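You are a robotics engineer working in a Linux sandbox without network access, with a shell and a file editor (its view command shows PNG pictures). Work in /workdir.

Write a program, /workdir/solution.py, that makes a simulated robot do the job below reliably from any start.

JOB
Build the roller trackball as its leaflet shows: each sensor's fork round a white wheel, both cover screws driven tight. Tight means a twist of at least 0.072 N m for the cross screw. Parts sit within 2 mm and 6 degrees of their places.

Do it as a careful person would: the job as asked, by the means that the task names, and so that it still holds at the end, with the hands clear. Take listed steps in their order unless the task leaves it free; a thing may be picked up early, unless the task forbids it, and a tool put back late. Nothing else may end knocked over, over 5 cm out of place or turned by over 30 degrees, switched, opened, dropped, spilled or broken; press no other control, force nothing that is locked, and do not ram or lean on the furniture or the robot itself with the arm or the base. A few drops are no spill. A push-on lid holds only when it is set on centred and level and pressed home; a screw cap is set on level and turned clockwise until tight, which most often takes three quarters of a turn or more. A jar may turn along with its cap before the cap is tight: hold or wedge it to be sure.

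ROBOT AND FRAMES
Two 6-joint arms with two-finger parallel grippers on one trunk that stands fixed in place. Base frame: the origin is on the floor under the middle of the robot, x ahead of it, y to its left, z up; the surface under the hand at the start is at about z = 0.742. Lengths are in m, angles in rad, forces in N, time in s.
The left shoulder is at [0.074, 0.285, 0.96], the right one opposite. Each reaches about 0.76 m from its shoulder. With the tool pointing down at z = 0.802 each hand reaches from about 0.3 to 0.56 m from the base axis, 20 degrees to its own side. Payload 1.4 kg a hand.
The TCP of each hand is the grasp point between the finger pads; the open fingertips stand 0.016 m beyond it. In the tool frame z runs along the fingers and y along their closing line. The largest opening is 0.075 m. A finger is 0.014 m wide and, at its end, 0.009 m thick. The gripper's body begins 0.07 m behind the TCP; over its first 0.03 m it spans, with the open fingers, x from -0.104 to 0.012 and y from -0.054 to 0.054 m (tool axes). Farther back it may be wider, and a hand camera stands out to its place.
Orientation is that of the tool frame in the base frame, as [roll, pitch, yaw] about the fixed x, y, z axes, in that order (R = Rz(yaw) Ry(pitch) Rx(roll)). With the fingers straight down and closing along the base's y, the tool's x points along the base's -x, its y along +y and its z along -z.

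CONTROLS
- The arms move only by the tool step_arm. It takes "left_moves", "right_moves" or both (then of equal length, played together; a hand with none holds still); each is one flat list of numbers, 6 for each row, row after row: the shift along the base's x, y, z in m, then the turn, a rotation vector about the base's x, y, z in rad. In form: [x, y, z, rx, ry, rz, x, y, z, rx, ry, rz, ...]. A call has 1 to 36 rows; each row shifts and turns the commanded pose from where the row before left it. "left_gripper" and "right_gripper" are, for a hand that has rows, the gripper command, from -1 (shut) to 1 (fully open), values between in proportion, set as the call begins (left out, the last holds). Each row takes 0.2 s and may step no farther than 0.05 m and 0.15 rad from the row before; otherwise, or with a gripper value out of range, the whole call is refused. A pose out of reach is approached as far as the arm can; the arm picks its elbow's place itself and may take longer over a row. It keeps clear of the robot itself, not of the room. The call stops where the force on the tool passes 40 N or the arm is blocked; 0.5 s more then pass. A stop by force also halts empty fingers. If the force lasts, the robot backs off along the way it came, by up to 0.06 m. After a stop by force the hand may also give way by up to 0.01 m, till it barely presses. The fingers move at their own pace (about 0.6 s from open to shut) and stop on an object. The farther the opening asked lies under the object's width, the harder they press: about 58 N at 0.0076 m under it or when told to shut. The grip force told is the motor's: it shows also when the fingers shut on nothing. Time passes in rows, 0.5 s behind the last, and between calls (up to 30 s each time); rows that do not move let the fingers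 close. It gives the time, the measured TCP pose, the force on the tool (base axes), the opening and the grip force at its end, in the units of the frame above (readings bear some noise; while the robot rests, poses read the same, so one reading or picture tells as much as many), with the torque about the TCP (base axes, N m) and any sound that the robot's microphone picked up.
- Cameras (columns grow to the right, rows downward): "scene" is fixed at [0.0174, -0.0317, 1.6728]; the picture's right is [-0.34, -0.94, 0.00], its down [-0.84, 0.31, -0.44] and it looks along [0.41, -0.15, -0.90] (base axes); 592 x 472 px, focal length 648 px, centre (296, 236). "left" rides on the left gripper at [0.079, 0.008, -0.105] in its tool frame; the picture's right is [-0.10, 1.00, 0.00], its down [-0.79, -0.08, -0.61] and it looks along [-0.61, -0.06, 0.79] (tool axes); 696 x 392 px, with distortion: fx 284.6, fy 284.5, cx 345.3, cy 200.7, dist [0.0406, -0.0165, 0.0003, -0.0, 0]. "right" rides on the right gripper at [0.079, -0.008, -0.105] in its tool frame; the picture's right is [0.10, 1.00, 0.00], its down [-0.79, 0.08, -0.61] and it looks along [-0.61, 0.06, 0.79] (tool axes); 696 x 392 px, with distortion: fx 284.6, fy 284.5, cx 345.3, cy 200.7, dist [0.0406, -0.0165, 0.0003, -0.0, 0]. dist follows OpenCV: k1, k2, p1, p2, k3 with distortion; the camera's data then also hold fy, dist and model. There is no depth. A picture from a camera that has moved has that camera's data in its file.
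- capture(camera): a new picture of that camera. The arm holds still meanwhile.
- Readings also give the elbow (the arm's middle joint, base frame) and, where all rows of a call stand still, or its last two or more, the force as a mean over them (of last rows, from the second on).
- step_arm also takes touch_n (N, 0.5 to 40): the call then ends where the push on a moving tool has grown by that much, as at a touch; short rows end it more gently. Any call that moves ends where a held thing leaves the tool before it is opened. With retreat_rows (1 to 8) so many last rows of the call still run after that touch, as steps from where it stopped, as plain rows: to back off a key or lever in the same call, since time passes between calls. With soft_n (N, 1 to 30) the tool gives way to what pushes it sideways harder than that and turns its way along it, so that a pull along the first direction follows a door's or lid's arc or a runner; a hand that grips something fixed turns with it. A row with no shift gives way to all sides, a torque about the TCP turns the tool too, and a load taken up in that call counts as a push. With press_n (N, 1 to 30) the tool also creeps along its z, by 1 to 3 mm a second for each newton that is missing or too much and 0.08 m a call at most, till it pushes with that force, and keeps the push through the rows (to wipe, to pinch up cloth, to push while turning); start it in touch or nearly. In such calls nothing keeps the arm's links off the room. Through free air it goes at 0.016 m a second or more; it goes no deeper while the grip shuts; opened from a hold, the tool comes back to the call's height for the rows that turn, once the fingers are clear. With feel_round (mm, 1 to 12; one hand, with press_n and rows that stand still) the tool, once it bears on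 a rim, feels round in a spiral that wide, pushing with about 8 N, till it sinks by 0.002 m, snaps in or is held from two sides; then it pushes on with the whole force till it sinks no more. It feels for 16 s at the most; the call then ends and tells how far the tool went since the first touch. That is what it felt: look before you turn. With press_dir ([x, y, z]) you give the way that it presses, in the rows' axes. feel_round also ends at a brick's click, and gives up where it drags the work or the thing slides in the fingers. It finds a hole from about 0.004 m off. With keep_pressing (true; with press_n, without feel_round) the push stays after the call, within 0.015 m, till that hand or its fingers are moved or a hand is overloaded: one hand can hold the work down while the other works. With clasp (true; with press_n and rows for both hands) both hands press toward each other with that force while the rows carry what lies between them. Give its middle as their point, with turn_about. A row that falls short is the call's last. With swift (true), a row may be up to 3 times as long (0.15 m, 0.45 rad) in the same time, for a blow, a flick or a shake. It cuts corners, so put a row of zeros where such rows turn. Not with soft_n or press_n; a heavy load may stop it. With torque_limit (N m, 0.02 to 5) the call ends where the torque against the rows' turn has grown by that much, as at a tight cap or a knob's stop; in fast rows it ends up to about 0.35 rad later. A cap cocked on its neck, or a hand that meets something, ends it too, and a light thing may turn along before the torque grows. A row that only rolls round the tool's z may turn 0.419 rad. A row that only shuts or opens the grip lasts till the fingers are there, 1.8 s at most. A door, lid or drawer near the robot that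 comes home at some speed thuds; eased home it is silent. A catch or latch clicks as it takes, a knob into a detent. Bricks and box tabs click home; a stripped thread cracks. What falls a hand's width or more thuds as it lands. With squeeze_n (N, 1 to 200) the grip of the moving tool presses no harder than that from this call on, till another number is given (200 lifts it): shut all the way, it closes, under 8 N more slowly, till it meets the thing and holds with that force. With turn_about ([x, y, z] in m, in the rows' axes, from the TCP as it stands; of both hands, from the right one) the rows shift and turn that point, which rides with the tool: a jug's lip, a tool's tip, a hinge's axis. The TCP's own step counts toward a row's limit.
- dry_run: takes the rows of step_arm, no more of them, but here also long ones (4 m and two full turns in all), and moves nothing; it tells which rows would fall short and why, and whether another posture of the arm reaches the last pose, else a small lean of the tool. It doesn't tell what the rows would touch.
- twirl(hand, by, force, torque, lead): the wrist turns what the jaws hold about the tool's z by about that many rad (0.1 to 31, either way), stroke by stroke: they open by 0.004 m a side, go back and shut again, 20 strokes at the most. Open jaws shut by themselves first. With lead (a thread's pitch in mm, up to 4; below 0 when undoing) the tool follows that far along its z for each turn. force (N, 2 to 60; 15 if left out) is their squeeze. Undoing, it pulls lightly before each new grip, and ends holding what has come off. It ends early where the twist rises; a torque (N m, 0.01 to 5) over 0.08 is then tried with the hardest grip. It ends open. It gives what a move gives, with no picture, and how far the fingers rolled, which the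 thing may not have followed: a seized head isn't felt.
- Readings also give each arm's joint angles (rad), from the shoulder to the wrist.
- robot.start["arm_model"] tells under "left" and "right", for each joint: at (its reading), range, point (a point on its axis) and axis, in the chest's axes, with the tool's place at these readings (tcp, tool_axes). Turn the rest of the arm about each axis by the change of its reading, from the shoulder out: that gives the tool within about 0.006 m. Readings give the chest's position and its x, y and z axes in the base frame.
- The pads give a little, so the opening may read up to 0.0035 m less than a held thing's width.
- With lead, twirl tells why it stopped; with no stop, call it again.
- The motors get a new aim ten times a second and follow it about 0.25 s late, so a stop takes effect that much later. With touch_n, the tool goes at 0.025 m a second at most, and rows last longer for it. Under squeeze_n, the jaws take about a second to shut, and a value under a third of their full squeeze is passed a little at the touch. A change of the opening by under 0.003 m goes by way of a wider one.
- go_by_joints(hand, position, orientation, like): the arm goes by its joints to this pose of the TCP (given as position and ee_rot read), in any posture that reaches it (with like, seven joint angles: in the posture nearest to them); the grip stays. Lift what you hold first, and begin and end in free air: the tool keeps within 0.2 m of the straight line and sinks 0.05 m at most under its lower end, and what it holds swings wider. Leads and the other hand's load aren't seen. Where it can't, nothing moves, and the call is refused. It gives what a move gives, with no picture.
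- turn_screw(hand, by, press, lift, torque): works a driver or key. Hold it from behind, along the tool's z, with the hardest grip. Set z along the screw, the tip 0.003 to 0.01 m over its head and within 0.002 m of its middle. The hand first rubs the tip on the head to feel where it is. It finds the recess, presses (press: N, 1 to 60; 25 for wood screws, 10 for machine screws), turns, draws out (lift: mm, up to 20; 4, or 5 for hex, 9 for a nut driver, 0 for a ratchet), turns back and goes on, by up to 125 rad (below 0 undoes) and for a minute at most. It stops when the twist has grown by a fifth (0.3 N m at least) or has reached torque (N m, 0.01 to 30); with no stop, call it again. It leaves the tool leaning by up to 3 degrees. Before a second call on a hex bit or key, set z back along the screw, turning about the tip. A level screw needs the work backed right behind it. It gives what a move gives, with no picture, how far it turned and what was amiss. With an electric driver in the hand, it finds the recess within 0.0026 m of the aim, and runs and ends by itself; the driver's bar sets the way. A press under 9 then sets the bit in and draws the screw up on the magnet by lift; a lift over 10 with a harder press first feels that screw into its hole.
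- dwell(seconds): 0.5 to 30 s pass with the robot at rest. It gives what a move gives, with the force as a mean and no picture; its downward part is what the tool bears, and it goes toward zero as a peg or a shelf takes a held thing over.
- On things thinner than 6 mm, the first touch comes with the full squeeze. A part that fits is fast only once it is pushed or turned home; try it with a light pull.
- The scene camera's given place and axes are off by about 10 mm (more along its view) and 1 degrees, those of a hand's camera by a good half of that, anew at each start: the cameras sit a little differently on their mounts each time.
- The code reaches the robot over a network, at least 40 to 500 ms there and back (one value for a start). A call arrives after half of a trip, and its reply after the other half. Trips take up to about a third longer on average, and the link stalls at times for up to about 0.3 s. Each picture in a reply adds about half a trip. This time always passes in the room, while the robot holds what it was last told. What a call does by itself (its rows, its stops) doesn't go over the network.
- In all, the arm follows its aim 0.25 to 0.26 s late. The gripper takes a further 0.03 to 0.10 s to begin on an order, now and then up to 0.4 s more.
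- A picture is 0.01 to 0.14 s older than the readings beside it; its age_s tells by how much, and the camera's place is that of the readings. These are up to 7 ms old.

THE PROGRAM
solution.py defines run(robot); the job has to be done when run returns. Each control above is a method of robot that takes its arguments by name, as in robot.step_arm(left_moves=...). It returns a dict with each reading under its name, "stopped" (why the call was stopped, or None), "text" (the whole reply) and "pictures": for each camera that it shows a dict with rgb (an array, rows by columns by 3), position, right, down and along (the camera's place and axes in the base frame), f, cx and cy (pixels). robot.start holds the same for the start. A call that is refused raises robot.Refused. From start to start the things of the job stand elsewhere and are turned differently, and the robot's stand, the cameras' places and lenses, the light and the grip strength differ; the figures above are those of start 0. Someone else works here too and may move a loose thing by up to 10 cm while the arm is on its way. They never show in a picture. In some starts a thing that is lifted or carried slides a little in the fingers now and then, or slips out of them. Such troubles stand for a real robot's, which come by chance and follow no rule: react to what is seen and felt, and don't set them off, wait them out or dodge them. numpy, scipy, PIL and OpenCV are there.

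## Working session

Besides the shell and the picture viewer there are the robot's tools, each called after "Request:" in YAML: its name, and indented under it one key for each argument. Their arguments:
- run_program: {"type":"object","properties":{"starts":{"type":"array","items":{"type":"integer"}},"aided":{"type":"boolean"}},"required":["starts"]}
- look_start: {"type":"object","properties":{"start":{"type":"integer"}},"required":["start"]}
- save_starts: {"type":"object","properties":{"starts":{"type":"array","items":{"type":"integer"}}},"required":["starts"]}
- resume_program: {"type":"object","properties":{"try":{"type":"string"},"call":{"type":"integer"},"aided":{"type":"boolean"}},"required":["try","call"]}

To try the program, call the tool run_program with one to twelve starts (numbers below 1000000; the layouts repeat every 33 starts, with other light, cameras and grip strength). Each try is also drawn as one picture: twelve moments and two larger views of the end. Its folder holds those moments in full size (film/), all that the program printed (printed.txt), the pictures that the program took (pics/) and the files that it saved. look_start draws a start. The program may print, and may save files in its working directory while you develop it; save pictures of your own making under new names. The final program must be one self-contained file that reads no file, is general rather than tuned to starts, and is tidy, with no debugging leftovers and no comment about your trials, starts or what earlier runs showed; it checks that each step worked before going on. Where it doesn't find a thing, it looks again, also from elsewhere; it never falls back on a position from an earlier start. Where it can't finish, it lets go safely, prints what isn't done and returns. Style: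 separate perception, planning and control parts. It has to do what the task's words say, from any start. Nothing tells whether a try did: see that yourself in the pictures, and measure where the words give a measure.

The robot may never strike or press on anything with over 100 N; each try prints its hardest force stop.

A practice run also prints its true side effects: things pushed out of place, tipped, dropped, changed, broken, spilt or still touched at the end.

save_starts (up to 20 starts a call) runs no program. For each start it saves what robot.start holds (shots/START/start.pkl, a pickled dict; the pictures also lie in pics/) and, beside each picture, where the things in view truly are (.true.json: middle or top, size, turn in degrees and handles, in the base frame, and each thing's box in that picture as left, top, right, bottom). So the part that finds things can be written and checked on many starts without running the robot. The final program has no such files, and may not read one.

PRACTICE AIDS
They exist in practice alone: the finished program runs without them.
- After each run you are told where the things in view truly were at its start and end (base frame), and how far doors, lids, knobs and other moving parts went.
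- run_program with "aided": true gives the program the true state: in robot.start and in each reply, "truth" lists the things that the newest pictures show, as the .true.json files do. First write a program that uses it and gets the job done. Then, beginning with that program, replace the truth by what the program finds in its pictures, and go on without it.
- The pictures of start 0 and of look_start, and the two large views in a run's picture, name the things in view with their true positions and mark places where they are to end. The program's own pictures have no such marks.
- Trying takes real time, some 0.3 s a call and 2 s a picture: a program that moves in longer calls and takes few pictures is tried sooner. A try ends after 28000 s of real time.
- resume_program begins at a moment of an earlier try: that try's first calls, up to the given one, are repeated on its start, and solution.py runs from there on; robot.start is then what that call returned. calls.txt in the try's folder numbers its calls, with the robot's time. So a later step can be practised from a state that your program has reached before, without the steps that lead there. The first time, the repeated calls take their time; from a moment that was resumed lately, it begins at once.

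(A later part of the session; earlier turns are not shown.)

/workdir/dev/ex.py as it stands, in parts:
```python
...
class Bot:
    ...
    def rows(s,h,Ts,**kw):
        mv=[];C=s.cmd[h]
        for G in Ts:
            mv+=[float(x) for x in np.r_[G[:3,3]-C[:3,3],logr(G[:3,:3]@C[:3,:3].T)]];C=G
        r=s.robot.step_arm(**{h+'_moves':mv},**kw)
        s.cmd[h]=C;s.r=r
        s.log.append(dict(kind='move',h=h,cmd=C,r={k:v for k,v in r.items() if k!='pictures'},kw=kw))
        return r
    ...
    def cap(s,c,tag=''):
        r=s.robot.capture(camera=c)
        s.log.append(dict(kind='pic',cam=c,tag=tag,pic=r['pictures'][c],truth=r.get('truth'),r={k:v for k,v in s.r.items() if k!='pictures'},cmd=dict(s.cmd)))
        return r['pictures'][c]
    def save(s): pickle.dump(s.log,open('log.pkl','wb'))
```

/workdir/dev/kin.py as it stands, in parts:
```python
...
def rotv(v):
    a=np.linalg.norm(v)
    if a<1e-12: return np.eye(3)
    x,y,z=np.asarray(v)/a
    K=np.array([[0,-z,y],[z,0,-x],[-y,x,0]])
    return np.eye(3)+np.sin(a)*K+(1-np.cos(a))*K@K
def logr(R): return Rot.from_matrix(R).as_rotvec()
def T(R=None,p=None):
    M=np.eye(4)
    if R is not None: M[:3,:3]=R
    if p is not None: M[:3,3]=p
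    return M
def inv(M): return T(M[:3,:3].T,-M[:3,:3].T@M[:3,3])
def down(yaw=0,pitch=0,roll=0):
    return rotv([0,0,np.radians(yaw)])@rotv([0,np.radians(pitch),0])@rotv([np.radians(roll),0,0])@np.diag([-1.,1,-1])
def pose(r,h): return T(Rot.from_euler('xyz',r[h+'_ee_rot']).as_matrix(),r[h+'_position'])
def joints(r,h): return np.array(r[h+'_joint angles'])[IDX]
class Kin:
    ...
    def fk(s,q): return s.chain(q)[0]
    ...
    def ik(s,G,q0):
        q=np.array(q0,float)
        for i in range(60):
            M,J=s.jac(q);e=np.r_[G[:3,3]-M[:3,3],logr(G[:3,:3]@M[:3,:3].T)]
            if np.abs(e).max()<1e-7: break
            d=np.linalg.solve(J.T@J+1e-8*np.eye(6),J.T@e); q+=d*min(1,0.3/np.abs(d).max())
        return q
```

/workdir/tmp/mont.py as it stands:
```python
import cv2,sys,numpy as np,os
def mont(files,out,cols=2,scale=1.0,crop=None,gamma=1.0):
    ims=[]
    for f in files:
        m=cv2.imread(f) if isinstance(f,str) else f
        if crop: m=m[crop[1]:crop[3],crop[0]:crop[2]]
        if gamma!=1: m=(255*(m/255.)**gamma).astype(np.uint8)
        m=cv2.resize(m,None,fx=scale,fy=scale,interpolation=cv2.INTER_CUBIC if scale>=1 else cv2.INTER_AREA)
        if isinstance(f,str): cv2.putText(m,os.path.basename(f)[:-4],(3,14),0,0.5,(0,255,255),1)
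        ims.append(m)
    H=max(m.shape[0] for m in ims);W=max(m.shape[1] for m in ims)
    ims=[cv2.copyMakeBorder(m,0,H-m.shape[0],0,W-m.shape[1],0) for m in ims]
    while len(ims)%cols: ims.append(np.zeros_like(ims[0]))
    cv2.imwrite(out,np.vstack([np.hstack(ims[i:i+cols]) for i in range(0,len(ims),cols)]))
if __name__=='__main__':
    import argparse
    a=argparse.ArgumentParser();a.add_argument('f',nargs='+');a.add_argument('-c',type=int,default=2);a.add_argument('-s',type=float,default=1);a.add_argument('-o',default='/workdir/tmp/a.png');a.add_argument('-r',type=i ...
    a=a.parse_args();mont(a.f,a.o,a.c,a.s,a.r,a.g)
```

Request:
run_program:
  starts: [0,1]

```text
start 0: the program ran to its end; ended at 153 s after 114 calls; force stops 0; side effects: none; picture: runs/006_start0/film.png
truly, at the start (base frame, m): trackball housing middle [0.252, -0.121, 0.762], turned -170.0 degrees; encoder roller middle [0.455, 0.003, 0.76], turned -85.0 degrees; encoder roller middle [0.46, -0.048, 0.76], turned -85.0 degrees; brass idler roller middle [0.459, -0.099, 0.76], turned -85.0 degrees; optical fork sensor middle [0.405, -0.294, 0.756], turned -95.0 degrees; optical fork sensor middle [0.455, -0.341, 0.756], turned 134.0 degrees; red ball middle [0.501, -0.164, 0.775], turned 95.0 degrees; trackball cover middle [0.275, -0.279, 0.757], turned -102.0 degrees; cross screw middle [0.435, -0.148, 0.758], turned 95.0 degrees; cross screw middle [0.439, -0.19, 0.758], turned 95.0 degrees; blue screwdriver middle [0.285, -0.005, 0.757], turned -8.0 degrees; white trackball middle [0.348, -0.402, 0.76], turned 75.0 degrees; blue plug middle [0.298, 0.131, 0.748], turned -90.0 degrees; red plug middle [0.253, 0.131, 0.748], turned -90.0 degrees;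 yellow parts tray middle [0.348, -0.402, 0.75], turned 75.0 degrees; yellow plug middle [0.343, 0.131, 0.748], turned -90.0 degrees
truly, at the end (base frame, m): trackball housing middle [0.252, -0.121, 0.762], turned -170.0 degrees; encoder roller middle [0.455, 0.003, 0.76], turned -85.0 degrees; encoder roller middle [0.46, -0.048, 0.76], turned -85.0 degrees; brass idler roller middle [0.459, -0.099, 0.76], turned -85.0 degrees; optical fork sensor middle [0.405, -0.294, 0.756], turned -95.0 degrees; optical fork sensor middle [0.455, -0.341, 0.756], turned 134.0 degrees; red ball middle [0.501, -0.164, 0.775], turned 95.0 degrees; trackball cover middle [0.275, -0.279, 0.757], turned -102.0 degrees; cross screw middle [0.435, -0.148, 0.758], turned 95.0 degrees; cross screw middle [0.439, -0.19, 0.758], turned 95.0 degrees; roller rest middle [0.47, -0.088, 0.751], turned -85.0 degrees; blue screwdriver middle [0.285, -0.005, 0.757], turned -8.0 degrees; white trackball middle [0.348, -0.402, 0.76], turned 75.0 degrees; yellow parts tray middle [0.348, -0.402, 0.75], turned 75.0 degrees; yellow plug middle [0.343, 0.131, 0.748], turned -90.0 degrees; blue plug middle [0.298, 0.131, 0.748], turned -90.0 degrees

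start 1: the program crashed; ended at 142 s after 119 calls; force stops 0; side effects: none; picture: runs/006_start1/film.png
truly, at the start (base frame, m): trackball housing middle [0.244, -0.144, 0.762], turned -12.0 degrees; encoder roller middle [0.41, 0.021, 0.76], turned -88.0 degrees; encoder roller middle [0.411, -0.03, 0.76], turned -88.0 degrees; brass idler roller middle [0.407, -0.081, 0.76], turned -88.0 degrees; optical fork sensor middle [0.296, -0.361, 0.756], turned 156.0 degrees; optical fork sensor middle [0.345, -0.303, 0.756], turned -42.0 degrees; red ball middle [0.445, -0.149, 0.775], turned 92.0 degrees; trackball cover middle [0.203, -0.291, 0.757], turned 180.0 degrees; cross screw middle [0.38, -0.128, 0.758], turned 92.0 degrees; cross screw middle [0.381, -0.17, 0.758], turned 92.0 degrees; yellow plug middle [0.293, 0.131, 0.748], turned -90.0 degrees; blue plug middle [0.248, 0.131, 0.748], turned -90.0 degrees; wiring chart middle [0.619, 0.325, 0.875], turned -90.0 degrees; trackball leaflet middle [0.613, -0.223, 0.875], turned -96.0 degrees; roller rest middle [0.418, -0.071, 0.751], turned -88.0 degrees; blue screwdriver middle [0.244, -0.008, 0.757], turned -19.0 degrees
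truly, at the end (base frame, m): trackball housing middle [0.244, -0.144, 0.762], turned -12.0 degrees; encoder roller middle [0.41, 0.021, 0.76], turned -88.0 degrees; encoder roller middle [0.411, -0.03, 0.76], turned -88.0 degrees; brass idler roller middle [0.407, -0.081, 0.76], turned -88.0 degrees; optical fork sensor middle [0.296, -0.361, 0.756], turned 156.0 degrees; optical fork sensor middle [0.345, -0.303, 0.756], turned -42.0 degrees; red ball middle [0.445, -0.149, 0.775], turned 92.0 degrees; trackball cover middle [0.203, -0.291, 0.757], turned 180.0 degrees; cross screw middle [0.38, -0.128, 0.758], turned 92.0 degrees; cross screw middle [0.381, -0.17, 0.758], turned 92.0 degrees; roller rest middle [0.418, -0.071, 0.751], turned -88.0 degrees; blue screwdriver middle [0.244, -0.008, 0.757], turned -19.0 degrees; trackball leaflet middle [0.613, -0.223, 0.875], turned -96.0 degrees; yellow plug middle [0.293, 0.131, 0.748], turned -90.0 degrees; blue plug middle [0.248, 0.131, 0.748], turned -90.0 degrees; wiring chart middle [0.619, 0.325, 0.875], turned -90.0 degrees
Traceback (most recent call last):
  File "solution.py", line 25, in run
    b.rows(h,[K.fk(q+s*band*amp)]*w+[K.fk(q)]);b.log[-1].update(w=w,amp=amp,s=s,q=q)
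    ~~~~~~^^^^^^^^^^^^^^^^^^^^^^^^^^^^^^^^^^^^
  File "/workdir/dev/ex.py", line 15, in rows
    r=s.robot.step_arm(**{h+'_moves':mv},**kw)
Refused: row 1 steps farther than a row can; nothing moved
```

```bash
cd /workdir; python3 - <<'E'
import sys;sys.path.insert(0,'dev')
from kin import *
import pickle
np.set_printoptions(precision=1,suppress=True,linewidth=220)
s=pickle.load(open(f'shots/0/start.pkl','rb'));K=Kin(s,'right')
log=pickle.load(open(f'runs/006_start0/log.pkl','rb'))
for n in (1,2,4,8):
    L=[l for l in log if l.get('n')==n]
    E=np.array([K.ik(pose(l['r'],'right'),joints(l['r'],'right'))-l['want'] for l in L])*1000
    P=np.array([pose(l['r'],'right')[:3,3]-K.fk(l['want'])[:3,3] for l in L])*1000
    print(n,'mean',E.mean(0),'sd same',E[:4].std(0),'sd',E[4:].std(0),'pos sd',P[:4].std(0),P[4:].std(0))
s=pickle.load(open(f'shots/1/start.pkl','rb'));K=Kin(s,'right')
log=pickle.load(open(f'runs/006_start1/log.pkl','rb'))
for w in (1,2):
  for amp in (0.8,1.0,1.2,1.4,1.7,2.0):
    L=[l for l in log if l.get('w')==w and l.get('amp')==amp]
    E=np.array([(K.ik(pose(l['r'],'right'),joints(l['r'],'right'))-l['q'])*l['s'] for l in L])*1000
    print(w,amp,E[:5].mean(0),E[:5].std(0),'|',E[5:].mean(0),E[5:].std(0))
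E
```

```text
1 mean [ 0.1  2.4 -2.5  0.8 -3.9 -2.5] sd same [2.2 4.6 9.1 6.  2.  1.9] sd [3.4 4.  4.8 3.7 2.1 3.3] pos sd [1.5 1.  1.6] [0.6 1.4 0.7]
2 mean [ 1.8  6.2  0.1 -3.3 -3.5  0.8] sd same [1.5 3.1 5.5 2.7 0.2 2.2] sd [4.  5.7 7.1 4.9 1.8 4.1] pos sd [1.  0.5 0.5] [0.8 1.6 1.1]
4 mean [ 1.1  4.8 -1.4 -0.7 -3.   0.5] sd same [1.8 4.5 4.6 2.3 1.1 2.3] sd [2.7 4.4 5.  2.9 1.3 3.2] pos sd [0.6 0.6 0.6] [1.  0.8 1.1]
8 mean [ 0.4  2.6 -0.9 -2.  -2.8  2.9] sd same [1.1 1.3 2.4 2.1 1.7 1.1] sd [2.4 3.  4.  2.5 1.6 3. ] pos sd [0.6 0.3 0.5] [0.7 0.7 0.5]Traceback (most recent call last):
  File "<stdin>", line 13, in <module>
FileNotFoundError: [Errno 2] No such file or directory: 'runs/006_start1/log.pkl'
```

```bash
cd /workdir; cat >> dev/ex.py <<'E'

BAND=np.array([7,24,13,13,14,13])*1e-3
CAM={'right':([0.079,-0.008,-0.105],[0.10,1,0],[-0.79,0.08,-0.61],[-0.61,0.06,0.79])}
def camT(p):
    R=np.array([p['right'],p['down'],p['along']]).T
    return T(Rot.from_matrix(R).as_matrix(),p['position'])
class Bot2(Bot):
    def __init__(s,robot):
        super().__init__(robot)
        st=robot.start
        s.X={h:inv(pose(st,h))@camT(st['pictures'][h]) for h in('left','right')}
        s.lag={h:np.array([BAND,-BAND]) for h in('left','right')}
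    def q(s,h): return s.K[h].ik(pose(s.r,h),joints(s.r,h))
    def solve(s,h,G):
        K=s.K[h];az=np.arctan2(G[1,3]-K.P[0][1],G[0,3]-0.06)*K.A[0][2]
        q=K.ik(G,[az,0.6,1.5,1.0,1.57,0.0])
        q[5]=(q[5]+np.pi)%(2*np.pi)-np.pi
        ok=np.abs(K.fk(q)-G).max()<1e-4 and (q>K.lim[:,0]+0.04).all() and (q<K.lim[:,1]-0.04).all()
        return q if ok else None
    def jpath(s,h,Q,**kw):
        K=s.K[h];prev=s.q(h);q0=prev.copy();L=[];C=s.cmd[h]
        for q in Q:
            d=q-prev;w=np.clip(np.abs(d)/0.0007,0,1)
            G=K.fk(q+np.where(d>0,s.lag[h][0],s.lag[h][1])*w);prev=q
            n=int(max(np.linalg.norm(G[:3,3]-C[:3,3])/0.048,np.linalg.norm(logr(G[:3,:3]@C[:3,:3].T))/0.145))+1
            rv=logr(G[:3,:3]@C[:3,:3].T)
            L+=[T(rotv(rv*i/n)@C[:3,:3],C[:3,3]+(G[:3,3]-C[:3,3])*i/n) for i in range(1,n+1)];C=G
        while len(L)>36:
            s.rows(h,L[:30],**kw);L=L[30:]
        r=s.rows(h,L,**kw);s.log[-1].update(want=Q[-1],q0=q0)
        return r
    def jseg(s,h,a,c,step=0.035):
        K=s.K[h];A=K.fk(a);C=K.fk(c)
        n=int(max(np.linalg.norm(A[:3,3]-C[:3,3])/step,np.abs(a-c).max()/0.11))+1
        return [a+(c-a)*i/n for i in range(1,n+1)]
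    def via(s,h,G,up=0.86,**kw):
        q=s.q(h);qt=s.solve(h,G)
        if qt is None: print('unreachable',np.round(G[:3,3],3));return None
        A=s.K[h].fk(q);A[2,3]=max(A[2,3],up);B=G.copy();B[2,3]=max(B[2,3],up)
        qa=s.K[h].ik(A,q);qb=s.K[h].ik(B,qt)
        L=s.jseg(h,q,qa)+s.jseg(h,qa,qb)+s.jseg(h,qb,qt,0.02)
        L=L[:-1]+[L[-1]*0.6+L[-2]*0.4,L[-1]*0.85+L[-2]*0.15,L[-1]]
        return s.jpath(h,L,**kw)
    def view(s,h,tgt,R,zmin,ang=20,dist=0.05):
        d=R@np.array([-np.sin(np.radians(ang)),0,np.cos(np.radians(ang))])
        while True:
            p=np.array(tgt)-d*dist-R@s.X[h][:3,3]
            pts=[p+R@np.array(v) for v in([0,.045,.016],[0,-.045,.016],[0.1,0,-.105],[0.012,.06,-.07],[0.012,-.06,-.07])]
            if min(x[2] for x in pts)>zmin: return T(R,p)
            dist+=0.002
E
cat > solution.py <<'E'
import sys;sys.path.insert(0,'/workdir/dev')
from ex import *
import json
def run(robot):
    b=Bot2(robot);h='right';K=b.K[h]
    b.via('left',T(down(30),[0.25,0.42,0.96]))
    things=robot.start['truth']
    def f(n): return [np.array(t['centre']) for t in things if t['name']==n]
    b.cap('scene')
    def look(tag,tgt,views,zmin):
        az=np.degrees(np.arctan2(tgt[1]+0.3,tgt[0]-0.06))
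        for y,p,r,ang in views:
            G=b.view(h,tgt,down(az+y,p,r),zmin,ang)
            if b.via(h,G) is not None:
                b.cap(h,tag)
    H=f('trackball housing')[0]
    look('housing',H,[(0,0,0,22),(-50,0,0,22),(-100,0,0,22),(50,0,0,22),(100,0,0,22),(0,20,0,25),(90,-30,0,18),(-90,-30,0,18),(-45,-30,0,18),(45,-30,0,18)],0.795)
    S=f('optical fork sensor')[0]
    look('sensor',S,[(0,0,0,24),(-50,-30,0,20),(50,-30,0,20),(0,-30,0,20),(-100,-25,0,20),(100,-25,0,20)],0.785)
    E=f('brass idler roller')[0]
    look('rest',E,[(0,0,0,24),(-40,-30,0,20),(40,-30,0,20),(0,-30,0,20),(-100,-10,0,20),(80,-15,0,20)],0.81)
    C=f('trackball cover')[0]
    look('cover',C,[(0,0,0,24),(-70,-25,0,20),(70,-25,0,20)],0.80)
    D=f('blue screwdriver')[0]
    look('driver',D,[(-100,0,0,20),(70,0,0,20),(70,-25,0,20)],0.80)
    b.save()
E
```

```text
(no output)
```

Request:
run_program:
  starts: [0,2,8,17]
  aided: true

```text
start 0: the program ran to its end; ended at 114 s after 60 calls; force stops 0; side effects: none; picture: runs/007_start0/film.png
truly, at the start (base frame, m): trackball housing middle [0.252, -0.121, 0.762], turned -170.0 degrees; encoder roller middle [0.455, 0.003, 0.76], turned -85.0 degrees; encoder roller middle [0.46, -0.048, 0.76], turned -85.0 degrees; brass idler roller middle [0.459, -0.099, 0.76], turned -85.0 degrees; optical fork sensor middle [0.405, -0.294, 0.756], turned -95.0 degrees; optical fork sensor middle [0.455, -0.341, 0.756], turned 134.0 degrees; red ball middle [0.501, -0.164, 0.775], turned 95.0 degrees; trackball cover middle [0.275, -0.279, 0.757], turned -102.0 degrees; cross screw middle [0.435, -0.148, 0.758], turned 95.0 degrees; cross screw middle [0.439, -0.19, 0.758], turned 95.0 degrees; blue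 screwdriver middle [0.285, -0.005, 0.757], turned -8.0 degrees; white trackball middle [0.348, -0.402, 0.76], turned 75.0 degrees; blue plug middle [0.298, 0.131, 0.748], turned -90.0 degrees; red plug middle [0.253, 0.131, 0.748], turned -90.0 degrees; yellow parts tray middle [0.348, -0.402, 0.75], turned 75.0 degrees; yellow plug middle [0.343, 0.131, 0.748], turned -90.0 degrees
truly, at the end (base frame, m): trackball housing middle [0.252, -0.121, 0.762], turned -170.0 degrees; encoder roller middle [0.455, 0.003, 0.76], turned -85.0 degrees; encoder roller middle [0.46, -0.048, 0.76], turned -85.0 degrees; brass idler roller middle [0.459, -0.099, 0.76], turned -85.0 degrees; optical fork sensor middle [0.405, -0.294, 0.756], turned -95.0 degrees; optical fork sensor middle [0.455, -0.341, 0.756], turned 134.0 degrees; red ball middle [0.501, -0.164, 0.775], turned 95.0 degrees; trackball cover middle [0.275, -0.279, 0.757], turned -102.0 degrees; cross screw middle [0.435, -0.148, 0.758], turned 95.0 degrees; cross screw middle [0.439, -0.19, 0.758], turned 95.0 degrees; roller rest middle [0.47, -0.088, 0.751], turned -85.0 degrees; trackball leaflet middle [0.697, -0.147, 0.875], turned -92.0 degrees; blue screwdriver middle [0.285, -0.005, 0.757], turned -8.0 degrees; yellow plug middle [0.343, 0.131, 0.748], turned -90.0 degrees; blue plug middle [0.298, 0.131, 0.748], turned -90.0 degrees; red plug middle [0.253, 0.131, 0.748], turned -90.0 degrees

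start 2: the program ran to its end; ended at 148 s after 53 calls; force stops 0; side effects: none; picture: runs/007_start2/film.png
truly, at the start (base frame, m): trackball housing middle [0.385, -0.073, 0.762], turned -168.0 degrees; encoder roller middle [0.565, -0.012, 0.76], turned -93.0 degrees; encoder roller middle [0.563, -0.063, 0.76], turned -93.0 degrees; brass idler roller middle [0.554, -0.113, 0.76], turned -93.0 degrees; optical fork sensor middle [0.544, -0.339, 0.756], turned -63.0 degrees; optical fork sensor middle [0.423, -0.369, 0.756], turned -156.0 degrees; red ball middle [0.587, -0.183, 0.775], turned 87.0 degrees; trackball cover middle [0.37, -0.238, 0.757], turned 172.0 degrees; cross screw middle [0.524, -0.158, 0.758], turned 87.0 degrees; cross screw middle [0.522, -0.2, 0.758], turned 87.0 degrees; white trackball middle [0.314, -0.364, 0.76], turned 73.0 degrees; yellow parts tray middle [0.314, -0.364, 0.75], turned 73.0 degrees; blue screwdriver middle [0.407, 0.072, 0.757], turned 10.0 degrees; green plug middle [0.308, 0.181, 0.748], turned -90.0 degrees; red plug middle [0.353, 0.181, 0.748], turned -90.0 degrees; blue plug middle [0.398, 0.181, 0.748], turned -90.0 degrees
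truly, at the end (base frame, m): trackball housing middle [0.385, -0.073, 0.762], turned -168.0 degrees; encoder roller middle [0.565, -0.012, 0.76], turned -93.0 degrees; encoder roller middle [0.563, -0.063, 0.76], turned -93.0 degrees; brass idler roller middle [0.554, -0.113, 0.76], turned -93.0 degrees; optical fork sensor middle [0.544, -0.339, 0.756], turned -63.0 degrees; optical fork sensor middle [0.423, -0.369, 0.756], turned -156.0 degrees; red ball middle [0.587, -0.183, 0.775], turned 87.0 degrees; trackball cover middle [0.37, -0.238, 0.757], turned 172.0 degrees; blue screwdriver middle [0.407, 0.072, 0.757], turned 10.0 degrees; blue plug middle [0.398, 0.181, 0.748], turned -90.0 degrees; yellow plug middle [0.443, 0.181, 0.748], turned -90.0 degrees; red plug middle [0.353, 0.181, 0.748], turned -90.0 degrees; green plug middle [0.308, 0.181, 0.748], turned -90.0 degrees; roller rest middle [0.567, -0.104, 0.751], turned -93.0 degrees; trackball leaflet middle [0.749, -0.104, 0.875], turned -93.0 degrees; white trackball middle [0.314, -0.364, 0.76], turned 73.0 degrees
unreachable [ 0.399 -0.053  0.81 ]
unreachable [ 0.557 -0.332  0.801]
unreachable [ 0.554 -0.104  0.827]
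unreachable [ 0.563 -0.117  0.827]

start 8: the program ran to its end; ended at 147 s after 56 calls; force stops 0; side effects: none; picture: runs/007_start8/film.png
truly, at the start (base frame, m): trackball housing middle [0.375, -0.112, 0.762], turned 80.0 degrees; encoder roller middle [0.511, 0.003, 0.76], turned -85.0 degrees; encoder roller middle [0.516, -0.048, 0.76], turned -85.0 degrees; brass idler roller middle [0.515, -0.099, 0.76], turned -85.0 degrees; optical fork sensor middle [0.425, -0.228, 0.756], turned 44.0 degrees; optical fork sensor middle [0.473, -0.258, 0.756], turned 13.0 degrees; red ball middle [0.557, -0.164, 0.775], turned 95.0 degrees; trackball cover middle [0.297, -0.277, 0.757], turned 10.0 degrees; cross screw middle [0.495, -0.19, 0.758], turned 95.0 degrees; blue screwdriver middle [0.328, 0.018, 0.757], turned 5.0 degrees; green plug middle [0.258, 0.131, 0.748], turned -90.0 degrees; red plug middle [0.303, 0.131, 0.748], turned -90.0 degrees; blue plug middle [0.348, 0.131, 0.748], turned -90.0 degrees; yellow plug middle [0.393, 0.131, 0.748], turned -90.0 degrees; white trackball middle [0.454, -0.393, 0.76], turned 83.0 degrees; yellow parts tray middle [0.454, -0.393, 0.75], turned 83.0 degrees
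truly, at the end (base frame, m): trackball housing middle [0.375, -0.112, 0.762], turned 80.0 degrees; encoder roller middle [0.511, 0.003, 0.76], turned -85.0 degrees; encoder roller middle [0.516, -0.048, 0.76], turned -85.0 degrees; brass idler roller middle [0.515, -0.099, 0.76], turned -85.0 degrees; optical fork sensor middle [0.425, -0.228, 0.756], turned 44.0 degrees; optical fork sensor middle [0.473, -0.258, 0.756], turned 13.0 degrees; red ball middle [0.557, -0.164, 0.775], turned 95.0 degrees; trackball cover middle [0.297, -0.277, 0.757], turned 10.0 degrees; blue screwdriver middle [0.328, 0.018, 0.757], turned 5.0 degrees; red plug middle [0.303, 0.131, 0.748], turned -90.0 degrees; blue plug middle [0.348, 0.131, 0.748], turned -90.0 degrees; green plug middle [0.258, 0.131, 0.748], turned -90.0 degrees; yellow plug middle [0.393, 0.131, 0.748], turned -90.0 degrees; roller rest middle [0.526, -0.088, 0.751], turned -85.0 degrees; trackball leaflet middle [0.703, -0.167, 0.875], turned -91.0 degrees; white trackball middle [0.454, -0.393, 0.76], turned 83.0 degrees
unreachable [ 0.391 -0.093  0.811]
unreachable [ 0.515 -0.09   0.827]

start 17: the program ran to its end; ended at 138 s after 52 calls; force stops 0; side effects: none; picture: runs/007_start17/film.png
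truly, at the start (base frame, m): trackball housing middle [0.363, -0.061, 0.762], turned -83.0 degrees; encoder roller middle [0.564, 0.039, 0.76], turned -90.0 degrees; encoder roller middle [0.564, -0.012, 0.76], turned -90.0 degrees; brass idler roller middle [0.559, -0.063, 0.76], turned -89.0 degrees; optical fork sensor middle [0.477, -0.11, 0.756], turned -115.0 degrees; optical fork sensor middle [0.436, -0.391, 0.756], turned -172.0 degrees; red ball middle [0.595, -0.131, 0.775], turned 91.0 degrees; trackball cover middle [0.378, -0.224, 0.757], turned -67.0 degrees; cross screw middle [0.531, -0.11, 0.758], turned 91.0 degrees; cross screw middle [0.532, -0.152, 0.758], turned 91.0 degrees; white trackball middle [0.352, -0.343, 0.76], turned 87.0 degrees; blue screwdriver middle [0.388, 0.039, 0.757], turned 0.0 degrees; yellow parts tray middle [0.352, -0.343, 0.75], turned 87.0 degrees; green plug middle [0.308, 0.181, 0.748], turned -90.0 degrees; red plug middle [0.353, 0.181, 0.748], turned -90.0 degrees; blue plug middle [0.398, 0.181, 0.748], turned -90.0 degrees
truly, at the end (base frame, m): trackball housing middle [0.363, -0.061, 0.762], turned -83.0 degrees; encoder roller middle [0.564, 0.039, 0.76], turned -90.0 degrees; encoder roller middle [0.564, -0.012, 0.76], turned -90.0 degrees; brass idler roller middle [0.559, -0.063, 0.76], turned -89.0 degrees; optical fork sensor middle [0.436, -0.391, 0.756], turned -172.0 degrees; red ball middle [0.595, -0.131, 0.775], turned 91.0 degrees; trackball cover middle [0.378, -0.224, 0.757], turned -67.0 degrees; cross screw middle [0.531, -0.11, 0.758], turned 91.0 degrees; blue screwdriver middle [0.388, 0.039, 0.757], turned 0.0 degrees; blue plug middle [0.398, 0.181, 0.748], turned -90.0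 degrees; red plug middle [0.353, 0.181, 0.748], turned -90.0 degrees; yellow plug middle [0.443, 0.181, 0.748], turned -90.0 degrees; green plug middle [0.308, 0.181, 0.748], turned -90.0 degrees; roller rest middle [0.571, -0.053, 0.751], turned -89.0 degrees; white trackball middle [0.352, -0.343, 0.76], turned 87.0 degrees; yellow parts tray middle [0.352, -0.343, 0.75], turned 87.0 degrees
unreachable [ 0.376 -0.04   0.811]
unreachable [ 0.558 -0.054  0.827]
unreachable [ 0.569 -0.067  0.826]
unreachable [ 0.55  -0.065  0.826]
```

```bash
cd /workdir; cat > dev/data.py <<'E'
import pickle,numpy as np,cv2,sys,glob
sys.path.insert(0,'/workdir/tmp');sys.path.insert(0,'/workdir/dev')
from mont import mont
from ex import *
np.set_printoptions(precision=2,suppress=True,linewidth=200)
def pics(run,tag=None,cam=None):
    return [l for l in pickle.load(open(f'/workdir/runs/{run}/log.pkl','rb')) if l['kind']=='pic' and (tag is None or l['tag']==tag) and (cam is None or l['cam']==cam)]
def bgr(l): return np.ascontiguousarray(l['pic']['rgb'][:,:,::-1])
def proj(p,X,C=None):
    C=camT(p) if C is None else C
    x=(np.atleast_2d(X)-C[:3,3])@C[:3,:3];u=x[:,:2]/x[:,2:]
    if 'dist' in p:
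        k1,k2,p1,p2,k3=p['dist'];r2=(u**2).sum(1,keepdims=True)
        u=u*(1+k1*r2+k2*r2**2)+np.c_[2*p1*u[:,0]*u[:,1],p1*(r2[:,0]+2*u[:,1]**2)]
    return u*[p['f'],p.get('fy',p['f'])]+[p['cx'],p['cy']]
def crop(im,c,w,h):
    return cv2.getRectSubPix(im,(w,h),(float(round(c[0]))+0.5*(w%2==0),float(round(c[1]))+0.5*(h%2==0)))
E
python3 - <<'E'
import sys;sys.path.insert(0,'dev')
from data import *
P=pics('007_start0','housing')
mont([bgr(P[i])[0:230,170:530] for i in (0,3,6,7,8,9)],'tmp/a.png',2,2.5,gamma=0.7)
E
```

```text
(no output)
```

View /workdir/tmp/a.png

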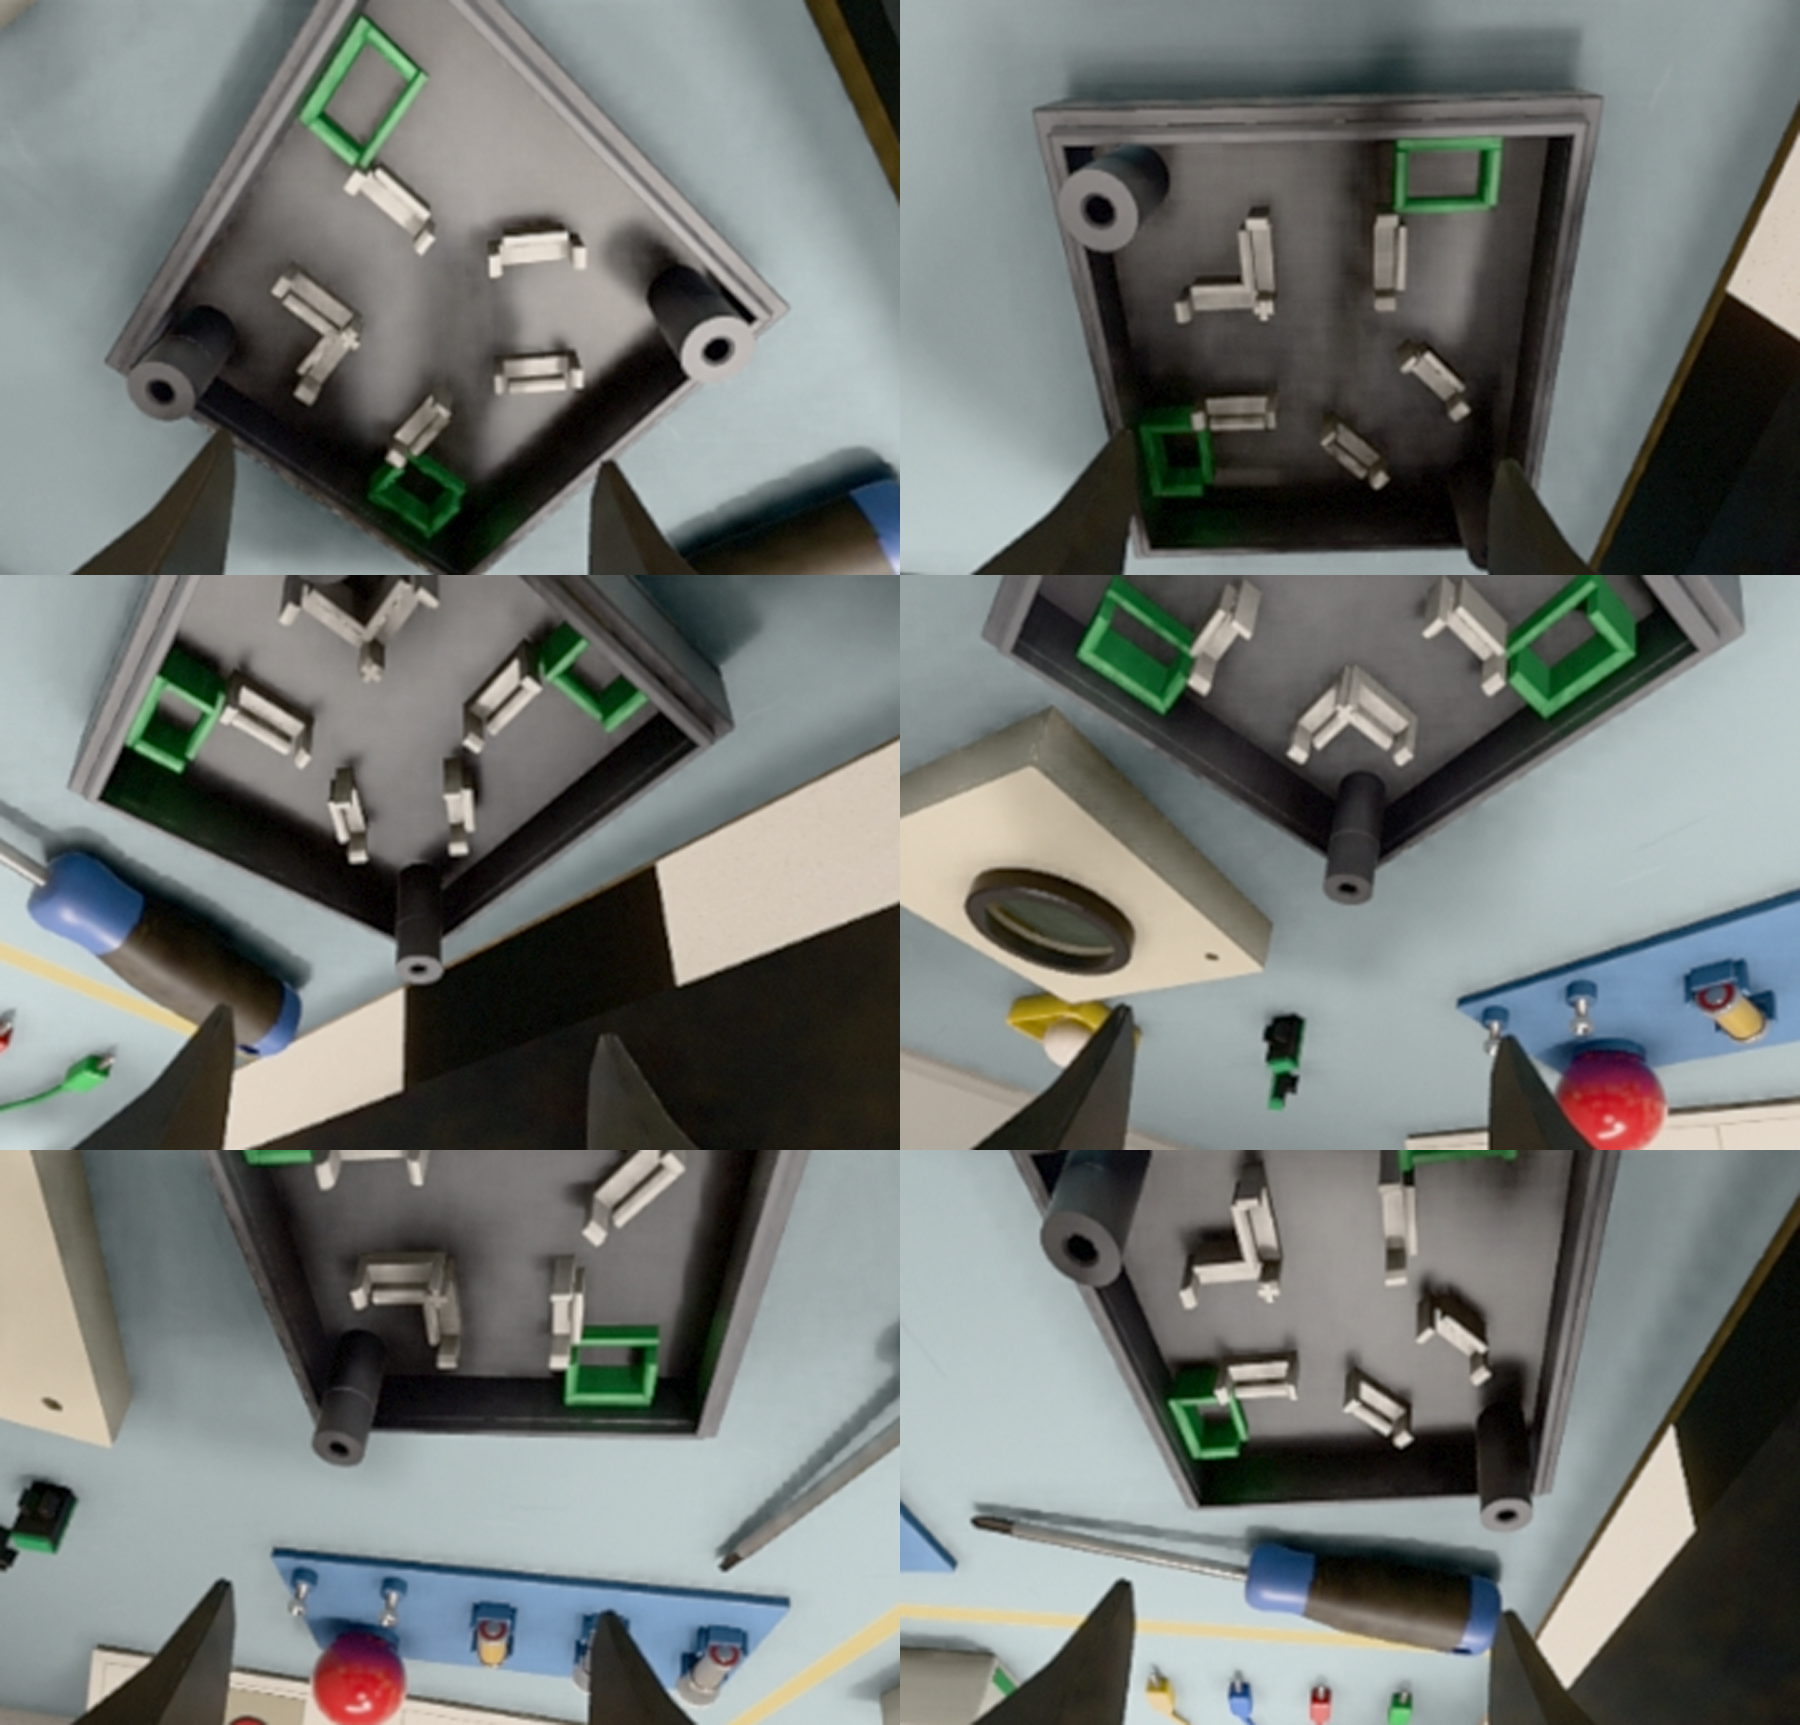

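```bash
cd /workdir; python3 - <<'E'
import sys;sys.path.insert(0,'dev')
from data import *
ims=[]
for run in('007_start0','007_start2','007_start8','007_start17'):
    P=pics(run,'sensor')
    for l in P:
        im=bgr(l);b,g,r=[im[...,i].astype(int) for i in range(3)]
        m=((g-r>25)&(g-b>15)).astype(np.uint8);m[200:]=0;m[:,:280]=0;m[:,420:]=0
        n,lab,st,c=cv2.connectedComponentsWithStats(m)
        if n<2: continue
        k=1+st[1:,4].argmax()
        ims.append(crop(im,c[k]-[0,10],70,90))
mont(ims,'tmp/a.png',8,3.2,gamma=0.5)
P=pics('007_start0','rest')+pics('007_start8','rest')
mont([bgr(P[i])[0:200,120:620] for i in (0,1,2,4,5,9)],'tmp/b.png',2,1.9,gamma=0.8)
E
```

```text
(no output)
```

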